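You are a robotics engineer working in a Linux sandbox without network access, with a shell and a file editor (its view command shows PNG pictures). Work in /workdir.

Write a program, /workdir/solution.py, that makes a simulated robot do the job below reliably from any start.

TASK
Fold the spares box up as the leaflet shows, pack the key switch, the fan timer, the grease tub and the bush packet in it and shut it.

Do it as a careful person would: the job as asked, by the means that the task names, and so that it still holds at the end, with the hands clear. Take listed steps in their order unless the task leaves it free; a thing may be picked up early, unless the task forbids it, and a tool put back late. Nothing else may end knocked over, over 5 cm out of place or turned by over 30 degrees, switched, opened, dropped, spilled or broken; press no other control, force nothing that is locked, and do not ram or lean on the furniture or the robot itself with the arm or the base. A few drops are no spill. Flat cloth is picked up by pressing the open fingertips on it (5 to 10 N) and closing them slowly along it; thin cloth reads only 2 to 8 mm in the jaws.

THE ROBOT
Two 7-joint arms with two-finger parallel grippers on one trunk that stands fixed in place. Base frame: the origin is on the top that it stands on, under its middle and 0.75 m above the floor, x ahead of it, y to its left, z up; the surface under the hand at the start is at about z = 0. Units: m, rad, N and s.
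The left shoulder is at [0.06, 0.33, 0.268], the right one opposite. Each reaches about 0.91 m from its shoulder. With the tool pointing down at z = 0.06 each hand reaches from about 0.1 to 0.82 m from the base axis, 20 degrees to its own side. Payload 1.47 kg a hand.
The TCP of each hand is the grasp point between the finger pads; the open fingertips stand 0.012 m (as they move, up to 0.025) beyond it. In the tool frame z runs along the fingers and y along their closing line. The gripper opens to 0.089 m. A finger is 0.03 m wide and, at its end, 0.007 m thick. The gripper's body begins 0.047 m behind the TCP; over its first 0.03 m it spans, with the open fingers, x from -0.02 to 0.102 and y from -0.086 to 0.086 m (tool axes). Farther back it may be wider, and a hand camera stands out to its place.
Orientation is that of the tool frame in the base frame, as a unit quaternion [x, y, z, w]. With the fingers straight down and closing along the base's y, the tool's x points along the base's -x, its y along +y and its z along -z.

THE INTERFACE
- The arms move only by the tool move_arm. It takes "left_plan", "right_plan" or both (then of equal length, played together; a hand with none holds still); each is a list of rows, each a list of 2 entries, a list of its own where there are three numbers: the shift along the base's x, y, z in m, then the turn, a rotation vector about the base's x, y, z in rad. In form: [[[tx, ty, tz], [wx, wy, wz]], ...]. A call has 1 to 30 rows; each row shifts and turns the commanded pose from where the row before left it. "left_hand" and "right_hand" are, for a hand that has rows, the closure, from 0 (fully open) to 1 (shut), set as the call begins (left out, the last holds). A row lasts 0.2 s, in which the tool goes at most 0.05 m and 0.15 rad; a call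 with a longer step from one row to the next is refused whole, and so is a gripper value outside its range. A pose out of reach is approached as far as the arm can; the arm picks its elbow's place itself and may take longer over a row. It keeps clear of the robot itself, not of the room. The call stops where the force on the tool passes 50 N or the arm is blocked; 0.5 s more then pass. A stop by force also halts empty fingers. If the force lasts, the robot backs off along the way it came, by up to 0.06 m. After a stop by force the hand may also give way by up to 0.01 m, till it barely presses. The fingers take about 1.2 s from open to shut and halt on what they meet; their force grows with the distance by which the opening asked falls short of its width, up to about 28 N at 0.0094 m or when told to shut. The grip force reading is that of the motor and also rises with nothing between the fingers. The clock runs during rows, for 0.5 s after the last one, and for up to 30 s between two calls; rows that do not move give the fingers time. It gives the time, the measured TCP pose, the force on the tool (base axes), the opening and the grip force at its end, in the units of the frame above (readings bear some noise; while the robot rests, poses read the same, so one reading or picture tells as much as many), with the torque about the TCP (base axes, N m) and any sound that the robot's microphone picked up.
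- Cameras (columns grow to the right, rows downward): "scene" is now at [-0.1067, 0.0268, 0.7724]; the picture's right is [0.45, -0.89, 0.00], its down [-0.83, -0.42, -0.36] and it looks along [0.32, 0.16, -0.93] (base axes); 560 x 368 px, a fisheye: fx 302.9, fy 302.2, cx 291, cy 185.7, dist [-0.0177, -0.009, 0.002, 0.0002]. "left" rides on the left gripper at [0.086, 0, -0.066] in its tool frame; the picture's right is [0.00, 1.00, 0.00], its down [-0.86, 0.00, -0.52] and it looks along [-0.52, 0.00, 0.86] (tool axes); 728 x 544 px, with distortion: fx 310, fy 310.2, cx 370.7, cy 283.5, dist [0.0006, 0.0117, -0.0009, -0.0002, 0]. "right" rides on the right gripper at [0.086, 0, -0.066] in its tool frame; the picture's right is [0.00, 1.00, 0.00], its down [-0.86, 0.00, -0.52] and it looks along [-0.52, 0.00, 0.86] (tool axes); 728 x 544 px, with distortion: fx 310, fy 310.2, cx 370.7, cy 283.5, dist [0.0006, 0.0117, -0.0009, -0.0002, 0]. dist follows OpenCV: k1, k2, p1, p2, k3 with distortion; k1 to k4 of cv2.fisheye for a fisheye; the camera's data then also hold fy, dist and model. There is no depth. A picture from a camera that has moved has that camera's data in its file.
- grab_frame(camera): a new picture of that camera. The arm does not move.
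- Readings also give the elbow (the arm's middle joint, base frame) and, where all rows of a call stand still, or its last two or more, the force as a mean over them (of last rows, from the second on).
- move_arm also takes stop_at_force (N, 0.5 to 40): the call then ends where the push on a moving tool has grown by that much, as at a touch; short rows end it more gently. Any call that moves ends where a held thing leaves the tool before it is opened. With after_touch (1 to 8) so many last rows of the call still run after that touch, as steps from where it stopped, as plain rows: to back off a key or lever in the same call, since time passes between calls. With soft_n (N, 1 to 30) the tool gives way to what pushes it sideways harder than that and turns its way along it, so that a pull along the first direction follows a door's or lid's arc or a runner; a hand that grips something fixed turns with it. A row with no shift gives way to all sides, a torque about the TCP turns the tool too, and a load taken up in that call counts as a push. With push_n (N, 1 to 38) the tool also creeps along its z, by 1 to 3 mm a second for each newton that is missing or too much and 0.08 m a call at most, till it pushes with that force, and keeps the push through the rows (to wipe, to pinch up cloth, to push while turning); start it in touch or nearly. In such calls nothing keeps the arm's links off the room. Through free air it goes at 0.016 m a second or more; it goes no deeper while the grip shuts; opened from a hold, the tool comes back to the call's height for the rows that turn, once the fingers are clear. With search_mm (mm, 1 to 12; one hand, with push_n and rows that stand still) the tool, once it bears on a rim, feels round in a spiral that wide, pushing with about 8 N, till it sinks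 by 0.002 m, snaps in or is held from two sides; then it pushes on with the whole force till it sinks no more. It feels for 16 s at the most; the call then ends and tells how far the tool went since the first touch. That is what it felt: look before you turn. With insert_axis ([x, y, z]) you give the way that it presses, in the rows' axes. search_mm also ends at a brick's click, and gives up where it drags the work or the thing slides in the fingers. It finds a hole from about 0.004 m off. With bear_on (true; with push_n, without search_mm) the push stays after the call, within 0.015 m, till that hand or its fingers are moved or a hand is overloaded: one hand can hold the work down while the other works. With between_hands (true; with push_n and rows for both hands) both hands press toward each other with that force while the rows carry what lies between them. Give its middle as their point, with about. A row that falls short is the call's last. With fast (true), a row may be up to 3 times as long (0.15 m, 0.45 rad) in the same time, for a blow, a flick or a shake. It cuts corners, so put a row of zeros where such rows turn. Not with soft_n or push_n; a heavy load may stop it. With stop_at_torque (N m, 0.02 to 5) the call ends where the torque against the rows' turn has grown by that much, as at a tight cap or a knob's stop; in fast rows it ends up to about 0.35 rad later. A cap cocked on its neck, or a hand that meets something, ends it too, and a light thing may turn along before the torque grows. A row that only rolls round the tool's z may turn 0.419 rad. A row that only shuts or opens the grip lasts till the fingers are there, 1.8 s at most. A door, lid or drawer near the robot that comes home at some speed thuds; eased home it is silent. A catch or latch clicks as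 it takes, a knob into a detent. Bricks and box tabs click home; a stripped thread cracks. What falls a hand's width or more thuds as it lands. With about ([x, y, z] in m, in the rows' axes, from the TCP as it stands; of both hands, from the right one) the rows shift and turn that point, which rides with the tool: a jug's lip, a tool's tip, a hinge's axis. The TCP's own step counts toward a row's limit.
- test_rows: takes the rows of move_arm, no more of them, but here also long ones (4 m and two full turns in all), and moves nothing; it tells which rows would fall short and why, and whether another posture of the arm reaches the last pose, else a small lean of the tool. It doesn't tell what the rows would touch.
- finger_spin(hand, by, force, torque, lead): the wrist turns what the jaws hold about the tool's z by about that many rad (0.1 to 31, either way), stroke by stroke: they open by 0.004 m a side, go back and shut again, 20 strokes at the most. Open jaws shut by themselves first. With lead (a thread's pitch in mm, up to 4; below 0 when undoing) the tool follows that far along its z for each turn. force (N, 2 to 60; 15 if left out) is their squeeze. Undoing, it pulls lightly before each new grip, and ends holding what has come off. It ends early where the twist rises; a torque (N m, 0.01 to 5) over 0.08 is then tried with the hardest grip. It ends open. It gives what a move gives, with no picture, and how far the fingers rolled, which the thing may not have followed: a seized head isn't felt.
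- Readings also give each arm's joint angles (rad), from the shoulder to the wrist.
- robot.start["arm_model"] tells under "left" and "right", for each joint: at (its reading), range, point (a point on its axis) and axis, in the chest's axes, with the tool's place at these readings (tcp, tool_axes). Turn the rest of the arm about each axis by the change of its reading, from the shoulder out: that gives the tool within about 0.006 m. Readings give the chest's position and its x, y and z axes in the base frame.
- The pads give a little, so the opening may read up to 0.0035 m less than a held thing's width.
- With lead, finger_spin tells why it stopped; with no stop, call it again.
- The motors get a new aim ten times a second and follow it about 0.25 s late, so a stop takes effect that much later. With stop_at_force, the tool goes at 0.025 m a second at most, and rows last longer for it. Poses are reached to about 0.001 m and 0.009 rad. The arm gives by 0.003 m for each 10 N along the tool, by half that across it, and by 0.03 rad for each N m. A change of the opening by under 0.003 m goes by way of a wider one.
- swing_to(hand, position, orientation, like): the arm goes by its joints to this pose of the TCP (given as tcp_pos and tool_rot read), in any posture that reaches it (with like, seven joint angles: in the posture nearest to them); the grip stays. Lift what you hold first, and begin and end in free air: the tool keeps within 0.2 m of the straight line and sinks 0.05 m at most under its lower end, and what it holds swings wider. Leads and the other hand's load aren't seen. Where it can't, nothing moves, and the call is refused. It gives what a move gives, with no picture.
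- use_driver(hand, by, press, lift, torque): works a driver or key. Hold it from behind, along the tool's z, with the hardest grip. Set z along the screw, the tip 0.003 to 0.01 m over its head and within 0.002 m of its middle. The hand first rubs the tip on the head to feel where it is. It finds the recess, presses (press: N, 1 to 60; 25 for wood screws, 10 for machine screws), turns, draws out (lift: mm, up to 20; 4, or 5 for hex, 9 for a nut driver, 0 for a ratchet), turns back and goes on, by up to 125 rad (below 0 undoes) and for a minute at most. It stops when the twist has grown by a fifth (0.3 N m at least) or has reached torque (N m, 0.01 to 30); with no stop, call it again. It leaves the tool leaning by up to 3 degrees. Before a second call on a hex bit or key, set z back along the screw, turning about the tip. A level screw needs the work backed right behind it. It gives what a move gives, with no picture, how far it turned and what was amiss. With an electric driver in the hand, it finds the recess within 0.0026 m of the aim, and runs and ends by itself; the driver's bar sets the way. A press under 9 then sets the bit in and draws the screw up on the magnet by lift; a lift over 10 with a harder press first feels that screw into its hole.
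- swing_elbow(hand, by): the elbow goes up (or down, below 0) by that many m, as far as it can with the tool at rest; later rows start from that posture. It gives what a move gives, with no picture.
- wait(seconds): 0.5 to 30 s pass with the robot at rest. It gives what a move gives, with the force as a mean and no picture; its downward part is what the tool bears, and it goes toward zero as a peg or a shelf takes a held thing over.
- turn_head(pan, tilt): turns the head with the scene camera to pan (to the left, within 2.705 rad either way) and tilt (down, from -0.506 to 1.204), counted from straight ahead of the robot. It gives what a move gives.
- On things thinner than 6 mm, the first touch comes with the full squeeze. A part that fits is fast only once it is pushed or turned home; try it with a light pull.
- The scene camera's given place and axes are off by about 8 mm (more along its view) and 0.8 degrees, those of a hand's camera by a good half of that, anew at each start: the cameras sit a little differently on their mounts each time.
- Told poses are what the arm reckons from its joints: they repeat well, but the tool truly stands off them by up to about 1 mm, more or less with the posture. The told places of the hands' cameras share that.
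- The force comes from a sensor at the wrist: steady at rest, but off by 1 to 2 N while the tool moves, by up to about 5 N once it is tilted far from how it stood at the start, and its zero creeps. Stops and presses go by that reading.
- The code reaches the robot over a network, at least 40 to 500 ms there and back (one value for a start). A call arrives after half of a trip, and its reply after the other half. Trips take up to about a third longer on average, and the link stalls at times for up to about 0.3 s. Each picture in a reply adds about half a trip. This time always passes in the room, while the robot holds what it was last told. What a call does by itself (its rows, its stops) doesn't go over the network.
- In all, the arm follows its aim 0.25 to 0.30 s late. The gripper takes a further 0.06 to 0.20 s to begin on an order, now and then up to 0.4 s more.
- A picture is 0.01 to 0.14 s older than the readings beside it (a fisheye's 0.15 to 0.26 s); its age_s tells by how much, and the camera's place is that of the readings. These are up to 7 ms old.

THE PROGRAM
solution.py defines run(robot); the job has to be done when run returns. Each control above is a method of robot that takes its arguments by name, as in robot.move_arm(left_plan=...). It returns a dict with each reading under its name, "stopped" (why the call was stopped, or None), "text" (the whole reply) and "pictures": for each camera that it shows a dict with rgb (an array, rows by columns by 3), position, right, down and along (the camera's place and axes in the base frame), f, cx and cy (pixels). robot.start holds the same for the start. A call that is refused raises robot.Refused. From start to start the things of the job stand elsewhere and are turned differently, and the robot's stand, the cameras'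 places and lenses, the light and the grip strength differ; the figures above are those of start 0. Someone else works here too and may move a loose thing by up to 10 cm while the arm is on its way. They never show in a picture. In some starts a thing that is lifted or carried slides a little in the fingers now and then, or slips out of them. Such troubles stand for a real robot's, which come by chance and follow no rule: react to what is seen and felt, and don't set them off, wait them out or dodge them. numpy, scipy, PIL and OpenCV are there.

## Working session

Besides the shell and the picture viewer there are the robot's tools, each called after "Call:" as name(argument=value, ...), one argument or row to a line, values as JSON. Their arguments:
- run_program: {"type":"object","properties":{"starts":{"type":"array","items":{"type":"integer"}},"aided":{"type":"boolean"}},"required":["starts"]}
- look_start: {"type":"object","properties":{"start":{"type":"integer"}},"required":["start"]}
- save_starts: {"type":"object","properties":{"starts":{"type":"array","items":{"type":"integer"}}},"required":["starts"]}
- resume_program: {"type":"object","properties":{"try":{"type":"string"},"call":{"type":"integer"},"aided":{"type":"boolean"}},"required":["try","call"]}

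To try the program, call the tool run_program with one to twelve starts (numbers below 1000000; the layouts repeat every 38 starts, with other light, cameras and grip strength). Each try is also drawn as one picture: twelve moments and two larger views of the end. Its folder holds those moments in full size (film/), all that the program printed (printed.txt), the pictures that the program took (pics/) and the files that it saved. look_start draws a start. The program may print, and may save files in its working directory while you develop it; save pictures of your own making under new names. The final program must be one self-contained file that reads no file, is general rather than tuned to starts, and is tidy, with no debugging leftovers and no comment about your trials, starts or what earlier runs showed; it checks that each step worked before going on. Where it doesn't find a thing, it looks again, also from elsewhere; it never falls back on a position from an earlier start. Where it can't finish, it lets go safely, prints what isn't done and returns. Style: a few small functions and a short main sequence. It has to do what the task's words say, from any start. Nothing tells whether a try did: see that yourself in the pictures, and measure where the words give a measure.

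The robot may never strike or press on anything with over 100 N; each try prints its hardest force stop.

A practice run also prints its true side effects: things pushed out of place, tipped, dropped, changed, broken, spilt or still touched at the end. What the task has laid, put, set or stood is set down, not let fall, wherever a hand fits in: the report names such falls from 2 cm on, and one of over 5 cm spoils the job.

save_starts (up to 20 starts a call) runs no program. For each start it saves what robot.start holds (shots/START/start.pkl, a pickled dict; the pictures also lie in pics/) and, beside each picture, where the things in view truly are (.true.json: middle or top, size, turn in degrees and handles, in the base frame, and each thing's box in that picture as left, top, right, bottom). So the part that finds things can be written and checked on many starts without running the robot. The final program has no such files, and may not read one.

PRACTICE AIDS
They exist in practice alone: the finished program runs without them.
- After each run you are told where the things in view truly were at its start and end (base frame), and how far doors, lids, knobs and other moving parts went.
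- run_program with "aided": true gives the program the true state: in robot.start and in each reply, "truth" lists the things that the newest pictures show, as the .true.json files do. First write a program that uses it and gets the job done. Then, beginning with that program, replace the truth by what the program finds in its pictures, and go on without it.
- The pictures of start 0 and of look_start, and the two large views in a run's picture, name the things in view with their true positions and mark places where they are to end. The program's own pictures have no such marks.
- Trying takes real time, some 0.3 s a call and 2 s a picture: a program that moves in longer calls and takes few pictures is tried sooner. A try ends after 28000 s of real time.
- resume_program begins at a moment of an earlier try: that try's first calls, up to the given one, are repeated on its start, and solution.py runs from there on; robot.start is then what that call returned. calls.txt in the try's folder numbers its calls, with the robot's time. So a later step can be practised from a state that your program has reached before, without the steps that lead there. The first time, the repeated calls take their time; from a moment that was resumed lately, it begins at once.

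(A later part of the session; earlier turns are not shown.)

```bash
cd /workdir; ls; ls runs | tail -20
```

```text
dev
pics
runs
shots
solution.py
src
start0
016_start2
017_start2
018_start2
019_start2
020_start2
021_start2
022_start2
023_start2
024_start2
025_start2
026_start2
027_start2
028_start2
029_start2
030_start2
031_start2
032_start2
033_start2
034_start2
035_start2
```

```bash
cd /workdir; cat src/10_motion.py; cat src/30_ops.py; cat dev/shim.py; cat dev/mk.sh
```

```text
import cv2
import numpy as np
from scipy.spatial.transform import Rotation

LEFT, RIGHT = 'left', 'right'
TIP = 24.0
HALF_FINGER = 15.4
STILL = [[0, 0, 0], [0, 0, 0]]


class Unfinished(Exception):
    """A step of the job could not be done."""


def unit(degrees):
    return np.array([np.cos(np.radians(degrees)), np.sin(np.radians(degrees))])


def turned(points, degrees):
    c, s = unit(degrees)
    return np.asarray(points, float) @ np.array([[c, s], [-s, c]])


def lean_turn(lean):
    return Rotation.from_rotvec([-lean[1], lean[0], 0], degrees=True)


def attitude(pose):
    return lean_turn(pose[4:]) * Rotation.from_euler('xz', [180, pose[3]], degrees=True)


def tcp(pose):
    return (pose[:3] - attitude(pose).apply([0, 0, TIP])) / 1000


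def place(frame, xy, z, azimuth, lean=(0, 0)):
    """A hand pose given in a frame (x, y, yaw) on the table."""
    return np.array([*(frame[:2] + turned(xy, frame[2])), z, azimuth + frame[2], *turned(lean, frame[2])])


def shortening(width):
    """How far fingers opened to this width end short of shut ones."""
    return 54.2 - np.sqrt(55 ** 2 - (width / 2 - 9) ** 2)


class Arms:
    def __init__(self, robot):
        self.robot = robot
        self.reply = dict(robot.start)
        self.aim = {hand: self.pose(hand) for hand in (LEFT, RIGHT)}

    def pose(self, hand):
        rotation = Rotation.from_quat(self.reply[hand + '_tool_rot'])
        down = rotation.apply([0, 0, 1])
        slant = np.hypot(down[0], down[1]) + 1e-9
        lean = -down[:2] / slant * np.degrees(np.arctan2(slant, -down[2]))
        x = (lean_turn(lean).inv() * rotation).apply([1, 0, 0])
        least = -225 if hand == LEFT else -135
        azimuth = (np.degrees(np.arctan2(x[1], x[0])) - least) % 360 + least
        return np.array([*(1000 * np.array(self.reply[hand + '_tcp_pos']) + TIP * down), azimuth, *lean])

    def force(self, hand):
        return np.array(self.reply[hand + '_contact_force'])

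    def width(self, hand):
        return 1000 * self.reply[hand + '_width']

    def rows(self, hand, poses, step):
        line = [self.aim[hand]]
        for pose in poses:
            span = pose - line[-1]
            count = int(max(np.linalg.norm(span[:3]) / step, np.linalg.norm(span[3:]) / 8)) + 1
            line += list(np.linspace(line[-1], pose, count + 1)[1:])
        return [[(tcp(b) - tcp(a)).tolist(), (attitude(b) * attitude(a).inv()).as_rotvec().tolist()]
                for a, b in zip(line, line[1:])]

    def play(self, paths, step=44, width=None, **options):
        """Moves the hands along their paths together; tells whether they got to the end."""
        rows = {hand: self.rows(hand, poses, step) for hand, poses in paths.items()}
        length = max(map(len, rows.values()))
        if width is not None:
            options.update({hand + '_hand': float(np.clip(1 - width / 89, 0, 1)) for hand in paths})
        for first in range(0, length, 30):
            plans = {hand + '_plan': (r + [STILL] * (length - len(r)))[first:first + 30] for hand, r in rows.items()}
            self.reply.update(self.robot.move_arm(**plans, **options))
            short = bool(self.reply['stopped']) or 'out of reach' in self.reply['text']
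            if short:
                break
        for hand, poses in paths.items():
            self.aim[hand] = self.pose(hand) if short or 'push_n' in options else poses[-1]
        return not short

    def move(self, hand, *poses, **options):
        return self.play({hand: poses}, **options)

    def touch(self, hand, pose, force=2.0, step=3):
        """Goes toward the pose till the hand meets something; tells whether it did."""
        self.move(hand, pose, step=step, stop_at_force=force)
        return bool(self.reply['stopped'])

    def raised(self, hand, z):
        pose = self.aim[hand].copy()
        pose[2] = max(pose[2], z)
        return pose

    def over(self, hand, pose, z):
        """The way to a pose from above, crossing at height z or more."""
        above = pose.copy()
        above[2] = max(pose[2], z)
        return [self.raised(hand, z), above, pose]

    def travel(self, goals, z=70, **options):
        """Takes the hands over what stands on the table to their goals."""
        for _ in range(3):
            arrived = self.play({hand: self.over(hand, pose, z) for hand, pose in goals.items()}, **options)
            self.aim.update({hand: self.pose(hand) for hand in goals})
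            if arrived and self.play({hand: [pose] for hand, pose in goals.items()}):
                return
        raise Unfinished('a hand did not get to its place')

    def lift(self, hand, z=70):
        for _ in range(3):
            if self.move(hand, self.raised(hand, z)):
                break
        self.aim[hand] = self.pose(hand)

    def straighten(self, hand):
        """Brings the elbow straight over the line from the shoulder to the hand."""
        pose, side = self.pose(hand), -1 if hand == LEFT else 1
        heading = side * np.arctan2(pose[1] + side * 330, pose[0] - 60)
        self.reply.update(self.robot.swing_to(
            hand=hand, position=self.reply[hand + '_tcp_pos'], orientation=self.reply[hand + '_tool_rot'],
            like=[heading, 0, 0, 2.7, 0, 0.8, heading - side * np.radians(pose[3])]))
        self.aim[hand] = self.pose(hand)

    def bear(self, hand, force):
        """Presses down without shoving sideways, and keeps pressing till that hand is moved again."""
        for share in (0.3, 0.55, 0.8, 1):
            eased = self.aim[hand].copy()
            eased[:2] += 0.4 * self.force(hand)[:2]
            if not self.move(hand, *[eased] * 3, push_n=share * force, bear_on=True):
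                return False
            log('bear', self.force(hand), self.pose(hand))
        return True


def crease(arms, box, hand, hinge, outward, length, azimuth, preload, angle, lean=(0, 0), clear=9):
    """Lifts a flat flap by its edge and folds it over to the angle."""
    def at(r, z):
        return place(box, hinge + (r + HALF_FINGER) * unit(outward), z, azimuth, lean)

    def reach():
        return (turned(arms.pose(hand)[:2] - box[:2], -box[2]) - hinge) @ unit(outward) - HALF_FINGER

    def push():
        return arms.force(hand)[:2] @ unit(outward + box[2])

    def behind(a):
        c, s = unit(a)
        return at(root + (length - 9) * c + 1.5 * s, table + 1 + (length - 9) * s - 1.5 * c)

    for wanted in (preload, preload + 1.5, preload + 3):
        arms.travel({hand: at(length + clear, 7)}, width=0)
        if not arms.touch(hand, at(length + clear, -5)):
            continue
        table = arms.pose(hand)[2]
        arms.move(hand, at(length + clear, table + 0.2))
        if not arms.touch(hand, at(length - 9, table + 0.2), step=2):
            continue
        edge = reach()
        arms.move(hand, *[at(edge + 1, table - 1.5)] * 2, at(edge - 4, table - 2.2), step=2.5)
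        squeeze = np.clip(4 * wanted / max(push(), 1), 3, 11)
        root = edge - length
        log('edge', table, root, push(), squeeze)
        arc = [at(root + (length - squeeze) * unit(a)[0], table - 1 + (length - squeeze) * unit(a)[1])
               for a in np.arange(3, 52, 3)]
        arms.move(hand, at(edge - squeeze, table - 2.5), *arc, behind(56), behind(65), step=6)
        log('lifted', arms.force(hand))
        if push() > 0.5:
            break
    else:
        raise Unfinished('a flap could not be lifted')
    if length < 50:
        arms.move(hand, *[behind(a) for a in np.linspace(75, angle, 9)], step=12)
        asked = angle
        for _ in range(4):
            r, z = reach() - root, arms.pose(hand)[2] - table - 1
            held = np.degrees(np.arctan2(z, r)) + 2.5
            asked += np.clip(angle - held, -6, 6)
            log('held', held, asked, arms.force(hand))
            arms.move(hand, *[behind(asked)] * 5)
        snap(arms, hand)
        arms.move(hand, *[behind(a) for a in np.linspace(angle, 90, 5)], at(length / 2, length), step=12)
    else:
        arms.move(hand, *[behind(a) for a in np.linspace(75, angle, 4)], step=10)
        log('folded', arms.force(hand))


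def hold(arms, box, hand, xy, azimuth, force=34, lean=(0, 0)):
    arms.travel({hand: place(box, xy, 6 + np.hypot(*lean) / 4, azimuth, lean)}, width=0)
    arms.bear(hand, force)


def pinch(arms, hand, pose, width=50):
    arms.travel({hand: pose}, width=width)
    arms.move(hand, *[pose] * 4, width=0)
    log('pinch', arms.width(hand), arms.force(hand))


def let_go(arms, hand, width=40, z=70):
    arms.move(hand, *[arms.aim[hand]] * 3, width=width)
    arms.lift(hand, z)


def fold_ear(arms, box, hand, sx, sy, lean, angle=140):
    azimuth = 70 * sy

    def at(a, gap=0.0):
        along, normal = unit(a)[::-1] * [-sx, sy], unit(a) * [sx, sy]
        bulk = np.abs(turned(normal, -azimuth)) @ [HALF_FINGER, 6]
        middle = np.array([86.5 * sx, 68 * sy]) + 34 * along + (bulk + 1.5 + gap) * normal
        return place(box, middle - 12 * np.tan(np.radians(lean)), 23, azimuth, lean)

    arms.travel({hand: at(-18, 8)}, width=0)
    arms.move(hand, *[at(a) for a in np.linspace(-10, angle, 14)], *[at(angle)] * 14, step=10)
    snap(arms, hand)
    arms.move(hand, at(angle - 20), at(angle - 40), step=10)
    arms.lift(hand)
    snap(arms, hand)


def roll_front(arms, box):
    hand = LEFT

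    def at(y, z):
        return place(box, (0, y), z, 90)

    for y, z in ((88, 84), (72, 82), (59, 73), (45, 62), (20, 56), (20, 45), (23, 33), (33, 22), (42, 18), (48, 17), (51, 17), (54, 17)):
        arms.move(hand, at(y, z), step=6)
        log('roll', y, z, arms.force(hand), arms.pose(hand)); snap(arms, LEFT)
    arms.move(hand, at(35, 20), at(35, 90)); snap(arms, LEFT)


def drag(arms, box, goal, hand, azimuth):
    z = -shortening(80)
    arms.travel({hand: place(box, (0, 0), z + 8, azimuth)}, width=80)
    arms.touch(hand, place(box, (0, 0), z - 4, azimuth))
    z = arms.pose(hand)[2] - 3
    arms.move(hand, place(box, (0, 0), z, azimuth))
    log('press', arms.force(hand), arms.pose(hand))
    arms.move(hand, place(goal, (0, 0), z, azimuth), step=4)
    log('dragged', arms.force(hand), arms.pose(hand))
    arms.lift(hand)

# ---- development shim
np.set_printoptions(precision=1, suppress=True, linewidth=170)
LOG = open('log.txt', 'w', buffering=1)
CALLS = [0]
import json
RAW = open('raw.txt', 'w', buffering=1)
def log(*a):
    print(f'[{CALLS[0]}]', *[np.round(x, 1) if isinstance(x, (float, np.ndarray)) else x for x in a], file=LOG)
TRUTH = {}
class Spy:
    def __init__(s, r, first=0): s.r = r; s.start = r.start; s.Refused = r.Refused; CALLS[0] = first; s.note(r.start)
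    def note(s, r):
        for t in r.get('truth') or []: TRUTH[t['name'].replace('spares box ', '')] = t
    def __getattr__(s, name):
        def f(**kw):
            r = getattr(s.r, name)(**kw); CALLS[0] += 1; s.note(r)
            print(json.dumps(dict({k: v for k, v in r.items() if k not in ('pictures', 'text', 'arm_model')}, call=CALLS[0], name=name, opts={k: v for k, v in kw.items() if 'plan' not in k}), default=lambda o: o.tolist()), file=RAW)
            if name != 'grab_frame':
                for l in r['text'].split('\n'):
                    if l and not l.startswith(('clock', 'left_', 'right_', 'chest', 'head', 'left joints', 'right joints')) and 'changed by as much as was asked' not in l and 'stops so far' not in l: log('  >', l[:230])
            return r
        return f
SHORT = {'left side': 'Sf', 'right side': 'Sn', 'left front ear': 'FEf', 'right front ear': 'FEn', 'left back ear': 'BEf', 'right back ear': 'BEn', 'front wall': 'FW', 'wall top': 'WT', 'inner wall': 'IW',
         'back wall': 'BW', 'lid': 'LID', 'left lid wing': 'Wf', 'right lid wing': 'Wn', 'lid flap': 'TUCK'}
def snap(arms, cam):
    r = arms.robot.grab_frame(camera=cam); out = []
    for t in r.get('truth') or []:
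        n = t['name'].replace('spares box ', '')
        if n in SHORT and abs(t['now']) > 0.9: out.append(f"{SHORT[n]}={t['now']:.0f}")
        if n == 'spares box': out.append(f"box={t['centre']},{t['yaw']},{t['tilt']}")
    log('   snap', cam, f"t={arms.reply['clock']:.0f}", 'J3', *[round(arms.reply[h + '_joint angles'][2], 1) for h in (LEFT, RIGHT)], *sorted(out))
    return r['pictures'][cam]
def true_box():
    t = TRUTH['spares box']
    return np.array([t['centre'][0] * 1000, t['centre'][1] * 1000, t['yaw'] % 360 - 180])
PARK = {LEFT: np.array([300, 200, 150, 0, 0, 0.]), RIGHT: np.array([300, -420, 150, 0, 0, 0.])}
#!/bin/bash
cd /workdir; cat src/[0-8]*.py dev/shim.py dev/$1.py > solution.py; python3 -c "import ast;ast.parse(open('solution.py').read())"
```

```bash
cd /workdir; cat dev/e10.py; cat runs/035_start2/log.txt; ls runs/035_start2 runs/035_start2/pics runs/035_start2/film; cat dev/mont.py
```

```text
def run(robot):
    arms = Arms(Spy(robot, 292)); A = np.array
    box = A([365, -66.5, 0.])
    def tell(*a): log(*a, arms.force(RIGHT), arms.pose(RIGHT)[:3], arms.force(LEFT)); snap(arms, RIGHT)
    def on_tuck(b, slack=0):
        c, s = unit(b); r = 176.5 + 2 + slack
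        return place(box, (-20, -71.5 - r * c + 15 * s), 1.5 + r * s + 15 * c, 0, (0, b - 8))
    pinch(arms, RIGHT, on_tuck(0), 40)
    for b in (15, 30, 45):
        arms.move(RIGHT, *[on_tuck(a, 1) for a in (b - 10, b - 5, b)], step=12); tell('raise', b)
    arms.move(RIGHT, *[on_tuck(50, 1)] * 15); tell('held')
    arms.move(RIGHT, *[on_tuck(a) for a in (45, 40, 35, 30)], step=12)
    arms.move(RIGHT, *[on_tuck(30)] * 3, width=40); tell('open')
    p = arms.aim[RIGHT].copy(); p[:3] += A([0, 0.37, 0.93]) * 50
    arms.move(RIGHT, p); tell('out')
    def chain(b, l, r, lean): return place(box, (-20, -71.5 - 45.5 * unit(b)[0] - r * unit(b + l)[0] - 4), 1.5 + 45.5 * unit(b)[1] + r * unit(b + l)[1], 0, (0, lean))
    arms.travel({RIGHT: place(box, (-20, -290), 40, 0, (0, -45))}, z=160, width=0)
    for b, l, r, lean in ((25, 0, 95, -45), (45, 0, 95, -45), (65, 0, 95, -45), (85, 0, 95, -45), (90, 15, 95, -45), (90, 38, 95, -35)):
        arms.move(RIGHT, chain(b, l, r, lean), step=12); tell(b, l)
    let_go(arms, LEFT, z=60)
    arms.travel({LEFT: place(box, (30, 130), 60, 90, (0, 25))}, z=60, width=0); tell('free')
    for l in (50, 60, 68):
        arms.move(RIGHT, chain(90, l, 95, -20), step=10); tell(l)
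    snap(arms, LEFT)
    arms.move(LEFT, place(box, (30, 76), 62, 90, (0, 25)), step=8); tell('tuck'); snap(arms, LEFT)
    for l in (75, 80):
        arms.move(RIGHT, chain(90, l, 95, -20), step=6); tell(l); snap(arms, LEFT)
    arms.move(LEFT, place(box, (30, 130), 75, 90, (0, 25)))
    for l in (85, 90, 94):
        arms.move(RIGHT, chain(90, l, 95, -20), step=6); tell(l)
    arms.reply.update(arms.robot.wait(seconds=8)); snap(arms, LEFT)
    arms.move(RIGHT, arms.raised(RIGHT, 80), step=3); tell('off')
    arms.lift(RIGHT, 180); tell('off'); snap(arms, LEFT)
    arms.reply.update(arms.robot.wait(seconds=8)); tell('end')
[295] pinch 3.3 [ 0.4 -2.5 -0.1]
[296] raise 15 [-0.1 -1.7 -0.1] [ 344.9 -308.    62. ] [0.1 2.2 0.4]
[297]    snap right t=464 J3 -0.1 -0.1 BEf=81 FEf=90 FW=90 IW=92 LID=8 Sf=89 TUCK=81 WT=88 Wf=89 Wn=88 box=[0.366, -0.066, 0.002],180.0,0
[298] raise 30 [ 0.7 -2.5  0.3] [ 344.8 -286.6  104.2] [-0.6  2.1  0.2]
[299]    snap right t=466 J3 -0.1 0.2 BEf=81 FEf=90 FW=90 IW=92 LID=13 Sf=89 TUCK=80 WT=88 Wf=89 Wn=88 box=[0.366, -0.066, 0.003],180.0,1
[300] raise 45 [ 0.9 -1.7  0. ] [ 344.5 -254.   139.5] [-0.9  1.4  0. ]
[301]    snap right t=468 J3 -0.1 0.4 BEf=82 FEf=90 FW=90 IW=92 LID=24 Sf=89 TUCK=77 WT=88 Wf=89 Wn=88 box=[0.366, -0.067, 0.003],180.0,1
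[302] held [ 0.5 -1.1 -0.1] [ 345.2 -241.8  148.9] [-0.9  0.8 -0.1]
[303]    snap right t=472 J3 -0.1 0.4 BEf=82 FEf=90 FW=90 IW=92 LID=29 Sf=89 TUCK=76 WT=88 Wf=89 Wn=88 box=[0.366, -0.067, 0.004],-180.0,2
[305] open [ 0.1 -0.2  0.3] [ 345.2 -285.1  104.1] [-0.2 -0.2 -0.3]
[306]    snap right t=476 J3 -0.1 0.2 BEf=81 FEf=90 FW=90 IW=93 LID=10 Sf=89 TUCK=78 WT=88 Wf=89 Wn=88 box=[0.366, -0.067, 0.002],-180.0,0
[307] out [ 0.  -0.4  0.3] [ 344.4 -266.3  150.2] [ 0.  -0.1 -0.3]
[308]    snap right t=477 J3 -0.1 0.2 BEf=81 FEf=90 FW=90 IW=93 LID=10 Sf=89 Sn=89 TUCK=78 WT=88 Wn=88 box=[0.366, -0.067, 0.002],180.0,0
[311] 25 0 [ -5.9 -28.7  15.2] [ 350.2 -284.4   65.4] [ 3.5 22.5  5.1]
[312]    snap right t=484 J3 -0.1 -1.2 FEf=90 FEn=90 FW=91 IW=93 LID=28 Sf=89 TUCK=126 WT=88 Wf=89 Wn=88 box=[0.372, -0.051, 0.002],180.0,0
[313] 45 0 [ -0.7 -12.9  16.6] [ 350.1 -247.7  108.2] [ 4.9 21.2  4.2]
[314]    snap right t=486 J3 -0.1 -0.9 FEf=90 FEn=90 FW=91 IW=93 LID=53 Sf=89 TUCK=113 WT=88 Wf=89 Wn=88 box=[0.372, -0.051, 0.002],179.0,0
[315] 65 0 [ 0.2 -2.2  9.8] [ 346.9 -202.5  133. ] [2.  7.1 0.6]
[316]    snap right t=488 J3 -0.1 -0.8 BEf=81 FEf=90 FW=90 IW=93 LID=79 Sf=89 TUCK=91 WT=88 Wf=89 Wn=88 box=[0.368, -0.061, 0.002],180.0,0
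[317] 85 0 [ 0.9 -0.2  0.2] [ 344.5 -153.5  141.2] [-0.3  1.  -0.2]
[318]    snap right t=489 J3 -0.1 -0.7 BEf=81 FEf=90 FW=90 IW=93 LID=84 Sf=89 TUCK=82 WT=88 Wf=89 Wn=88 box=[0.365, -0.067, 0.002],180.0,0
[319] 90 15 [ -2.2 -13.3  10.4] [ 347.  -121.8  142.9] [ 2.5 11.9  0.6]
[320]    snap right t=491 J3 -0.1 -0.6 BEf=104 FEf=90 FW=91 IW=93 LID=86 Sf=89 TUCK=82 WT=88 Wf=89 Wn=88 box=[0.368, -0.059, 0.003],179.0,1
[321]   > stopped in row 4 (right hand): the force on the tool passed its limit at 63 N (the readings are from after the stop); the commanded pose is now the measured one
[321] 90 38 [-2.2 -3.   3.3] [ 350.5 -107.7  142.7] [3.6 3.  0.7]
[322]    snap right t=493 J3 -0.1 -0.5 BEf=114 FEf=90 FW=90 IW=93 LID=87 Sf=89 TUCK=82 WT=88 Wf=95 Wn=95 box=[0.375, -0.047, 0.002],179.0,0
[326] free [ 1.1 -0.8  1.4] [ 351.4 -107.6  142.7] [-0.1  0.1 -0.3]
[327]    snap right t=501 J3 -0.2 -0.5 BEn=115 FEf=90 FW=89 IW=93 LID=86 Sf=89 TUCK=82 WT=86 Wf=95 Wn=95 box=[0.376, -0.046, 0.002],180.0,0
[328] 50 [ 0.5 -0.2  0.3] [345.2 -69.5 107.4] [-0.2  0.1 -0.3]
[329]    snap right t=503 J3 -0.2 -0.2 BEn=162 FEf=90 FW=89 IW=93 LID=106 Sn=89 TUCK=82 WT=86 Wf=104 Wn=103 box=[0.375, -0.045, 0.002],180.0,0
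[330] 60 [ 1.3 -0.4  1.1] [346.  -59.8  94.2] [-0.2  0.1 -0.4]
[331]    snap right t=504 J3 -0.2 -0.2 BEn=166 BW=30 FEf=90 FW=89 IW=93 LID=115 Sn=89 TUCK=82 WT=86 Wn=103 box=[0.376, -0.045, 0.002],-180.0,0
[332] 68 [0.1 0.  1. ] [345.5 -54.5  82.2] [-0.1  0.1 -0.3]
[333]    snap right t=506 J3 -0.2 -0.2 BEn=170 BW=27 FEf=90 FW=89 IW=93 LID=123 Sn=89 TUCK=82 WT=86 Wn=101 box=[0.376, -0.044, 0.002],-179.0,0
[334]    snap left t=506 J3 -0.2 -0.2 BEn=170 BW=27 FEf=90 FW=89 IW=93 LID=123 Sn=89 TUCK=82 WT=86 Wn=101 box=[0.376, -0.044, 0.002],-179.0,0
[335] tuck [ 0.5 -0.5  0.7] [345.7 -54.6  82.4] [-0.1  0.3 -0.3]
[336]    snap right t=508 J3 -0.1 -0.2 BEn=171 FEf=90 FW=89 IW=93 LID=123 Sf=89 Sn=89 TUCK=82 WT=86 Wn=100 box=[0.376, -0.044, 0.002],-179.0,0
[337]    snap left t=508 J3 -0.1 -0.2 BEn=171 FEf=90 FW=89 IW=93 LID=123 Sf=89 Sn=89 TUCK=82 WT=86 Wn=100 box=[0.376, -0.044, 0.002],-179.0,0
[338] 75 [ 0.  -0.7  5.5] [345.8 -49.7  73.8] [-0.2  0.3 -0.3]
[339]    snap right t=509 J3 -0.1 -0.2 BEn=172 FEf=90 FW=89 IW=93 LID=128 Sf=89 Sn=89 TUCK=82 WT=86 Wn=100 box=[0.376, -0.044, 0.002],-179.0,0
[340]    snap left t=509 J3 -0.1 -0.2 BEn=172 FEf=90 FW=89 IW=93 LID=128 Sf=89 Sn=89 TUCK=82 WT=86 Wn=100 box=[0.376, -0.044, 0.002],-179.0,0
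[341] 80 [-3.1  1.3 12.7] [346.1 -46.   69.2] [-0.1  0.2 -0.2]
[342]    snap right t=511 J3 -0.1 -0.2 BEn=172 FEf=90 FW=89 IW=93 LID=128 Sf=89 Sn=89 TUCK=82 WT=86 Wn=103 box=[0.376, -0.044, 0.002],-179.0,0
[343]    snap left t=511 J3 -0.1 -0.2 BEn=172 FEf=90 FW=89 IW=93 LID=128 Sf=89 Sn=89 TUCK=82 WT=86 Wn=103 box=[0.377, -0.044, 0.002],-179.0,0
[345] 85 [-5.4  0.4 20.3] [346.9 -44.7  64.6] [-0.1  0.1 -0.4]
[346]    snap right t=513 J3 -0.2 -0.2 BEn=172 BW=33 FEf=90 FW=89 IW=93 LID=128 Sn=89 TUCK=82 WT=86 Wn=108 box=[0.377, -0.044, 0.001],-179.0,0
[347] 90 [-8.2 -0.1 29.8] [347.1 -42.9  61.2] [-0.2  0.1 -0.4]
[348]    snap right t=514 J3 -0.2 -0.2 BEn=172 BW=35 FEf=90 FW=89 IW=93 LID=129 Sn=89 TUCK=82 WT=86 Wn=117 box=[0.377, -0.044, 0.001],-179.0,0
[349] 94 [-12.3  -3.3  41.5] [347.5 -42.1  60.2] [-0.2  0.  -0.4]
[350]    snap right t=516 J3 -0.2 -0.2 BEn=172 BW=35 FEf=90 FW=89 IW=98 LID=129 Sn=88 TUCK=82 WT=81 Wn=120 box=[0.377, -0.044, 0.001],-179.0,0
[352]    snap left t=525 J3 -0.2 -0.2 BEn=172 BW=43 FEf=89 FW=87 IW=78 LID=132 Sn=84 TUCK=92 WT=50 Wn=127 box=[0.377, -0.049, 0.002],-179.0,0
[353] off [0.7 0.2 0.3] [345.4 -47.9  79.7] [-0.3  0.1 -0.3]
[354]    snap right t=528 J3 -0.2 -0.2 BEn=169 FEf=81 FEn=81 FW=56 IW=56 LID=125 Sn=81 TUCK=82 WT=50 Wn=98 box=[0.376, -0.05, 0.002],-178.0,0
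[355] off [0.5 0.2 0. ] [345.6 -48.2 179.1] [-0.2  0.1 -0.4]
[356]    snap right t=530 J3 -0.2 -0.1 FEf=81 FEn=81 FW=53 IW=56 LID=81 Sf=80 TUCK=82 WT=50 Wn=88 box=[0.376, -0.05, 0.002],-177.0,0
[357]    snap left t=530 J3 -0.2 -0.1 FEf=81 FEn=81 FW=53 IW=56 LID=81 Sf=80 TUCK=82 WT=50 Wn=88 box=[0.376, -0.05, 0.002],-177.0,0
[358] end [0.7 0.4 0. ] [345.4 -47.8 179.4] [-0.2  0.1 -0.2]
[359]    snap right t=539 J3 -0.2 -0.1 FEf=81 FEn=81 FW=53 IW=56 LID=81 Sf=80 TUCK=82 WT=50 Wn=88 box=[0.376, -0.05, 0.002],-177.0,0
runs/035_start2:
calls.txt
film
film.png
log.txt
pics
printed.txt
raw.txt
solution.py

runs/035_start2/film:
00_452s.png
01_452s.png
02_476s.png
03_476s.png
04_476s.png
05_501s.png
06_501s.png
07_528s.png
08_528s.png
09_528s.png
10_539s.png
11_539s.png

runs/035_start2/pics:
351_right.json
351_right.png
353_right.json
353_right.png
355_right.json
355_right.png
357_right.json
357_right.png
361_right.json
361_right.png
363_right.json
363_right.png
367_right.json
367_right.png
369_right.json
369_right.png
371_right.json
371_right.png
373_right.json
373_right.png
375_right.json
375_right.png
377_right.json
377_right.png
382_right.json
382_right.png
385_right.json
385_right.png
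387_right.json
387_right.png
389_right.json
389_right.png
390_left.json
390_left.png
392_right.json
392_right.png
393_left.json
393_left.png
395_right.json
395_right.png
396_left.json
396_left.png
398_right.json
398_right.png
399_left.json
399_left.png
402_right.json
402_right.png
404_right.json
404_right.png
406_right.json
406_right.png
408_left.json
408_left.png
411_right.json
411_right.png
413_right.json
413_right.png
414_left.json
414_left.png
416_right.json
416_right.png
import sys
from PIL import Image, ImageDraw
def mont(files, out, cols=2, rot=0, scale=1.0, crop=None):
    ims=[Image.open(f).convert('RGB') for f in files]
    if crop: ims=[i.crop(crop) for i in ims]
    if rot: ims=[i.rotate(rot) for i in ims]
    ims=[i.resize((int(i.width*scale),int(i.height*scale)),Image.LANCZOS) for i in ims]
    w=max(i.width for i in ims); h=max(i.height for i in ims)
    W=Image.new('RGB',(w*cols,h*((len(ims)+cols-1)//cols)))
    for k,i in enumerate(ims):
        ImageDraw.Draw(i).text((3,3),files[k].split('/')[-1],fill=(255,255,0))
        W.paste(i,((k%cols)*w,(k//cols)*h))
    W.save(out)
if __name__=='__main__':
    mont(sys.argv[5:],sys.argv[1],int(sys.argv[2]),int(sys.argv[3]),float(sys.argv[4]))
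```

View /workdir/start0/pics/000_scene.png

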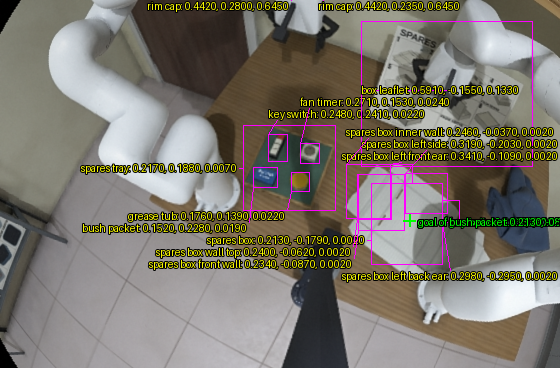

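View /workdir/runs/035_start2/film.png

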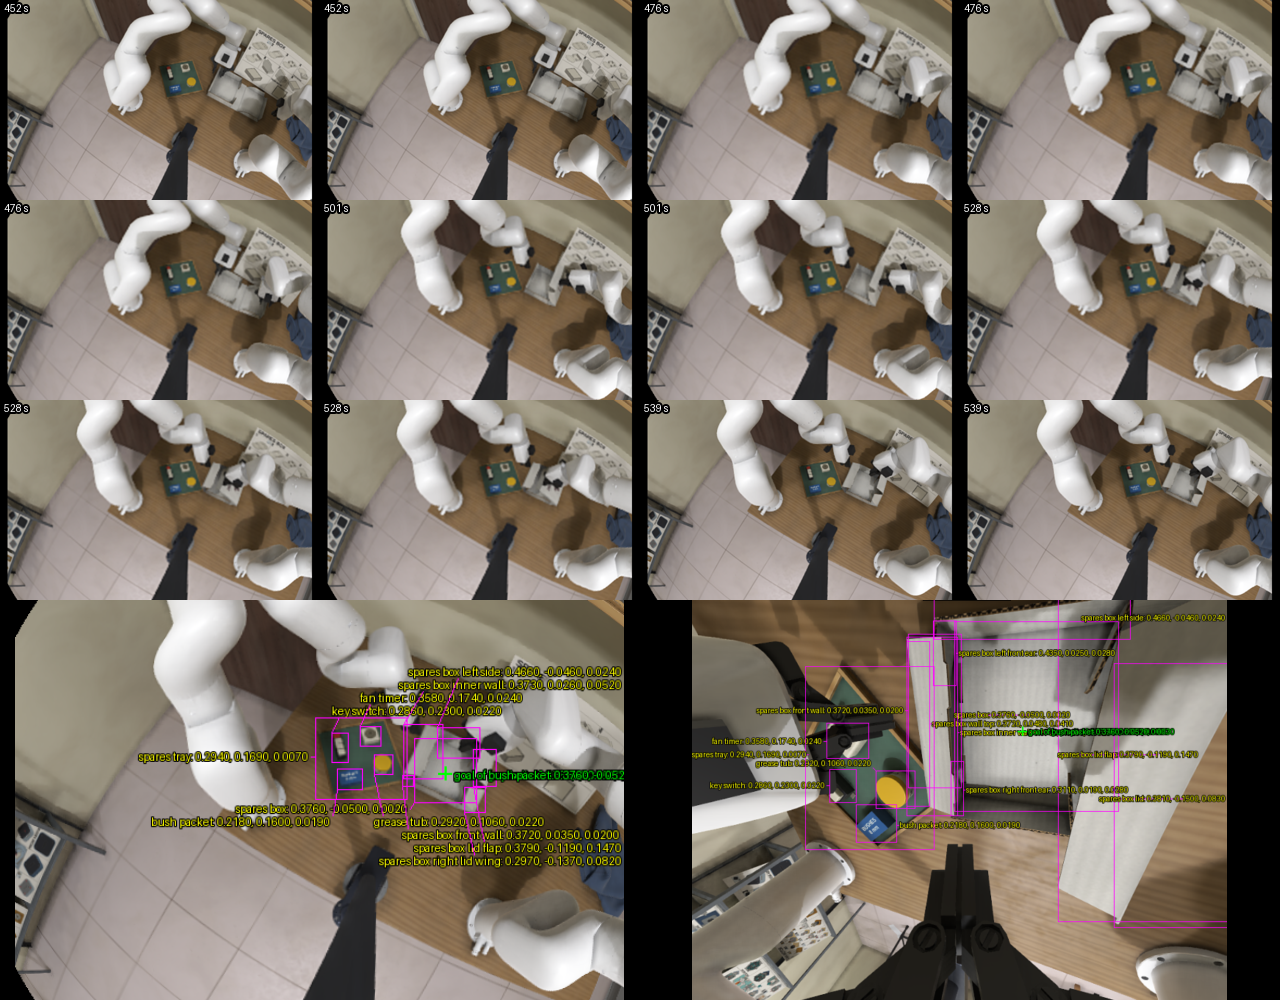

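```bash
cd /workdir; python3 dev/mont.py /tmp/m.png 3 0 0.7 runs/035_start2/pics/{351,355,357,361,363,367}_right.png; cat runs/031_start2/log.txt | tail -30; cat dev/e9.py; sed -n '/^def run/,$p' runs/023_start2/solution.py
```

```text
[221]    snap left t=333 J3 0.3 -0.5 BEf=81 BEn=81 Sf=89 Sn=89 Wf=89 box=[0.302, -0.063, 0.002],-179.0,0
[225]    snap left t=342 J3 -0.2 0.1 BEf=81 FEf=90 FW=89 IW=90 Sf=89 WT=89 Wf=89 box=[0.301, -0.063, 0.002],-180.0,0
[228] bear [-0.7  4.7 10. ] [ 321.  -231.5    8.9   69.9    7.4   22.2]
[229] bear [-2.4  7.7 18.2] [ 321.3 -232.7    8.8   69.9    7.3   22.2]
[230] bear [-2.7 10.2 25.3] [ 321.3 -232.6    8.7   69.9    7.1   22.4]
[231] bear [-1.6  9.5 32.5] [ 321.3 -232.7    8.7   69.8    6.8   22.9]
[237] edge 0.6 5.8 19.4 3.0
[238] lifted [ 1.7 -4.5  1.3]
[239] held 138.2 141.8 [-0.4 -1.7  3.6]
[240] held 140.7 141.0 [-0.1 -1.5  3.2]
[241] held 140.9 140.1 [ 0.  -1.4  3. ]
[242] held 138.8 141.3 [ 2.  -2.1  2.3]
[244]    snap right t=373 J3 -0.0 0.2 BEf=81 BEn=81 IW=90 Sf=89 Sn=89 TUCK=140 Wf=89 box=[0.302, -0.067, 0.002],-180.0,0
[247]    snap right t=376 J3 -0.0 0.1 BEf=81 BEn=81 IW=90 Sf=89 Sn=89 TUCK=82 Wf=89 box=[0.302, -0.067, 0.002],-180.0,0
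[249]    snap left t=377 J3 -0.1 0.1 BEf=81 BEn=81 IW=90 Sf=89 Sn=89 TUCK=82 Wf=89 box=[0.302, -0.067, 0.002],-180.0,0
[252] pinch 9.7 [-0.2  0.3 -0.1]
[256]    snap left t=389 J3 -0.2 0.1 BEn=81 FEf=90 FW=89 IW=91 Sf=89 Sn=89 TUCK=82 WT=88 box=[0.365, -0.066, 0.002],-180.0,0
[263] bear [-0.1  3.   9.4] [ 400.3 -217.1    5.4   70.2   15.     3.2]
[264] bear [-1.6  6.5 18.4] [ 400.3 -217.1    5.1   70.3   14.9    3. ]
[265] bear [ 0.3  4.1 26.1] [ 400.3 -217.2    5.    70.2   14.4    3.5]
[266] bear [-1.2  7.6 35. ] [ 400.3 -217.1    4.9   70.2   14.3    3.4]
[272] edge 0.5 -0.1 8.7 4.4
[273] lifted [-21.3  -4.   13.4]
[274] held 148.5 155.5 [-0.9  0.7  4.4]
[275] held 151.7 155.8 [-0.4  1.5  4.2]
[276] held 151.8 156.0 [-0.3  1.6  4.1]
[277] held 152.0 155.9 [-0.3  1.5  4. ]
[279]    snap right t=431 J3 -0.2 -1.4 BEf=81 BEn=81 Sf=89 Sn=89 TUCK=82 Wf=89 Wn=149 box=[0.367, -0.068, 0.002],-180.0,0
[282]    snap right t=434 J3 -0.2 -1.1 BEf=81 BEn=81 Sf=89 Sn=89 TUCK=82 Wf=89 Wn=88 box=[0.367, -0.068, 0.002],-180.0,0
[284]    snap left t=435 J3 -0.2 -1.1 BEf=81 BEn=81 Sf=89 Sn=89 TUCK=82 Wf=89 Wn=88 box=[0.365, -0.066, 0.002],-180.0,0

def carry(arms, box, goal, hand=LEFT):
    pinch(arms, hand, place(box, (0, 68), 20, 0), 40)
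    arms.move(hand, place(goal, (0, 68), 20, 0), step=15)
    let_go(arms, hand)
    snap(arms, hand)

def run(robot):
    arms = Arms(Spy(robot, 195)); A = np.array
    box = A([304, -65, 0.])
    arms.travel({RIGHT: A([300, -280, 120, -45, 0, 0.])}); arms.straighten(RIGHT); arms.straighten(LEFT)
    hold(arms, box, RIGHT, (-30, -220), -45, lean=(0, -18))
    crease(arms, box, LEFT, A([82, -165]), 0, 36, -180, 9.5, 152)
    arms.lift(LEFT); snap(arms, LEFT); arms.lift(RIGHT)
    arms.travel({LEFT: place(box, (60, 0), 70, 0), RIGHT: place(box, (0, -260), 70, -90)}); snap(arms, LEFT); box = true_box()
    hold(arms, box, LEFT, (20, -165), 70, lean=(8, 22))
    crease(arms, box, RIGHT, A([-25, -248]), -90, 36.5, -90, 11.5, 140)
    arms.lift(RIGHT); snap(arms, RIGHT); arms.lift(LEFT); snap(arms, LEFT); box = true_box()
    carry(arms, box, A([365, -65, 0.])); box = true_box()
    arms.travel({LEFT: place(box, (60, -100), 70, 70, (15, 5)), RIGHT: place(box, (-130, -200), 70, 90)})
    arms.travel({RIGHT: place(box, (-130, -170), 70, 180)})
    hold(arms, box, LEFT, (35, -150), 70, lean=(15, 3))
    crease(arms, box, RIGHT, A([-82, -165]), 180, 36, 180, 9.5, 152)
    arms.lift(RIGHT); snap(arms, RIGHT); arms.lift(LEFT); snap(arms, LEFT)
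def run(robot):
    arms = Arms(Spy(robot, 11)); A = np.array
    box = A([292, -192, -2.])
    hold(arms, box, RIGHT, (-45, -45), -45)
    crease(arms, box, LEFT, A([86.5, 45]), 0, 44.5, -180, 9.5, 147)
    arms.lift(LEFT); snap(arms, LEFT)
    arms.travel({RIGHT: place(box, (-90, -20), 70, 0)})
    arms.travel({LEFT: place(box, (80, 70), 70, -90, (15, 5)), RIGHT: place(box, (-150, 30), 70, 90)})
    arms.travel({LEFT: place(box, (80, 70), 70, 70, (15, 5)), RIGHT: place(box, (-150, 30), 70, 180)})
    box = true_box()
    hold(arms, box, LEFT, (35, 50), 70, lean=(15, 3))
    crease(arms, box, RIGHT, A([-86.5, 40]), 180, 44.5, 180, 9.5, 147)
    arms.lift(RIGHT); snap(arms, RIGHT)
    box = true_box()
    arms.lift(LEFT)
    arms.travel({LEFT: place(box, (20, 100), 70, 90, (5, 12))})
    arms.travel({RIGHT: place(box, (-90, -100), 70, -70, (24, 0))})
    pinch(arms, LEFT, place(box, (-86.5, 45), 18, 90, (0, 12)))
    fold_ear(arms, box, RIGHT, -1, -1, (24, -3))
    let_go(arms, LEFT)
    pinch(arms, LEFT, place(box, (86.5, 45), 18, 90, (0, 12)))
    fold_ear(arms, box, RIGHT, 1, -1, (0, -8))
    let_go(arms, LEFT)
    arms.travel({LEFT: place(box, (100, 120), 70, 70, (0, 10))})
    pinch(arms, RIGHT, place(box, (86.5, -40), 18, -90, (0, -12)))
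    fold_ear(arms, box, LEFT, 1, 1, (0, 10))
    let_go(arms, RIGHT)
    pinch(arms, RIGHT, place(box, (-86.5, -20), 18, -90, (0, 0)))
    fold_ear(arms, box, LEFT, -1, 1, (8, 20))
    let_go(arms, RIGHT)
    arms.travel({LEFT: place(box, (0, 150), 150, 70, (0, 0))}); snap(arms, LEFT)
    box = true_box()
    hold(arms, box, RIGHT, (0, -45), -90, lean=(0, -10))
    crease(arms, box, LEFT, A([0, 71.5]), 90, 95.5, 90, 6.5, 95)
    snap(arms, RIGHT); box = true_box()
    roll_front(arms, box)
    let_go(arms, LEFT, 30); snap(arms, RIGHT); snap(arms, LEFT)
```

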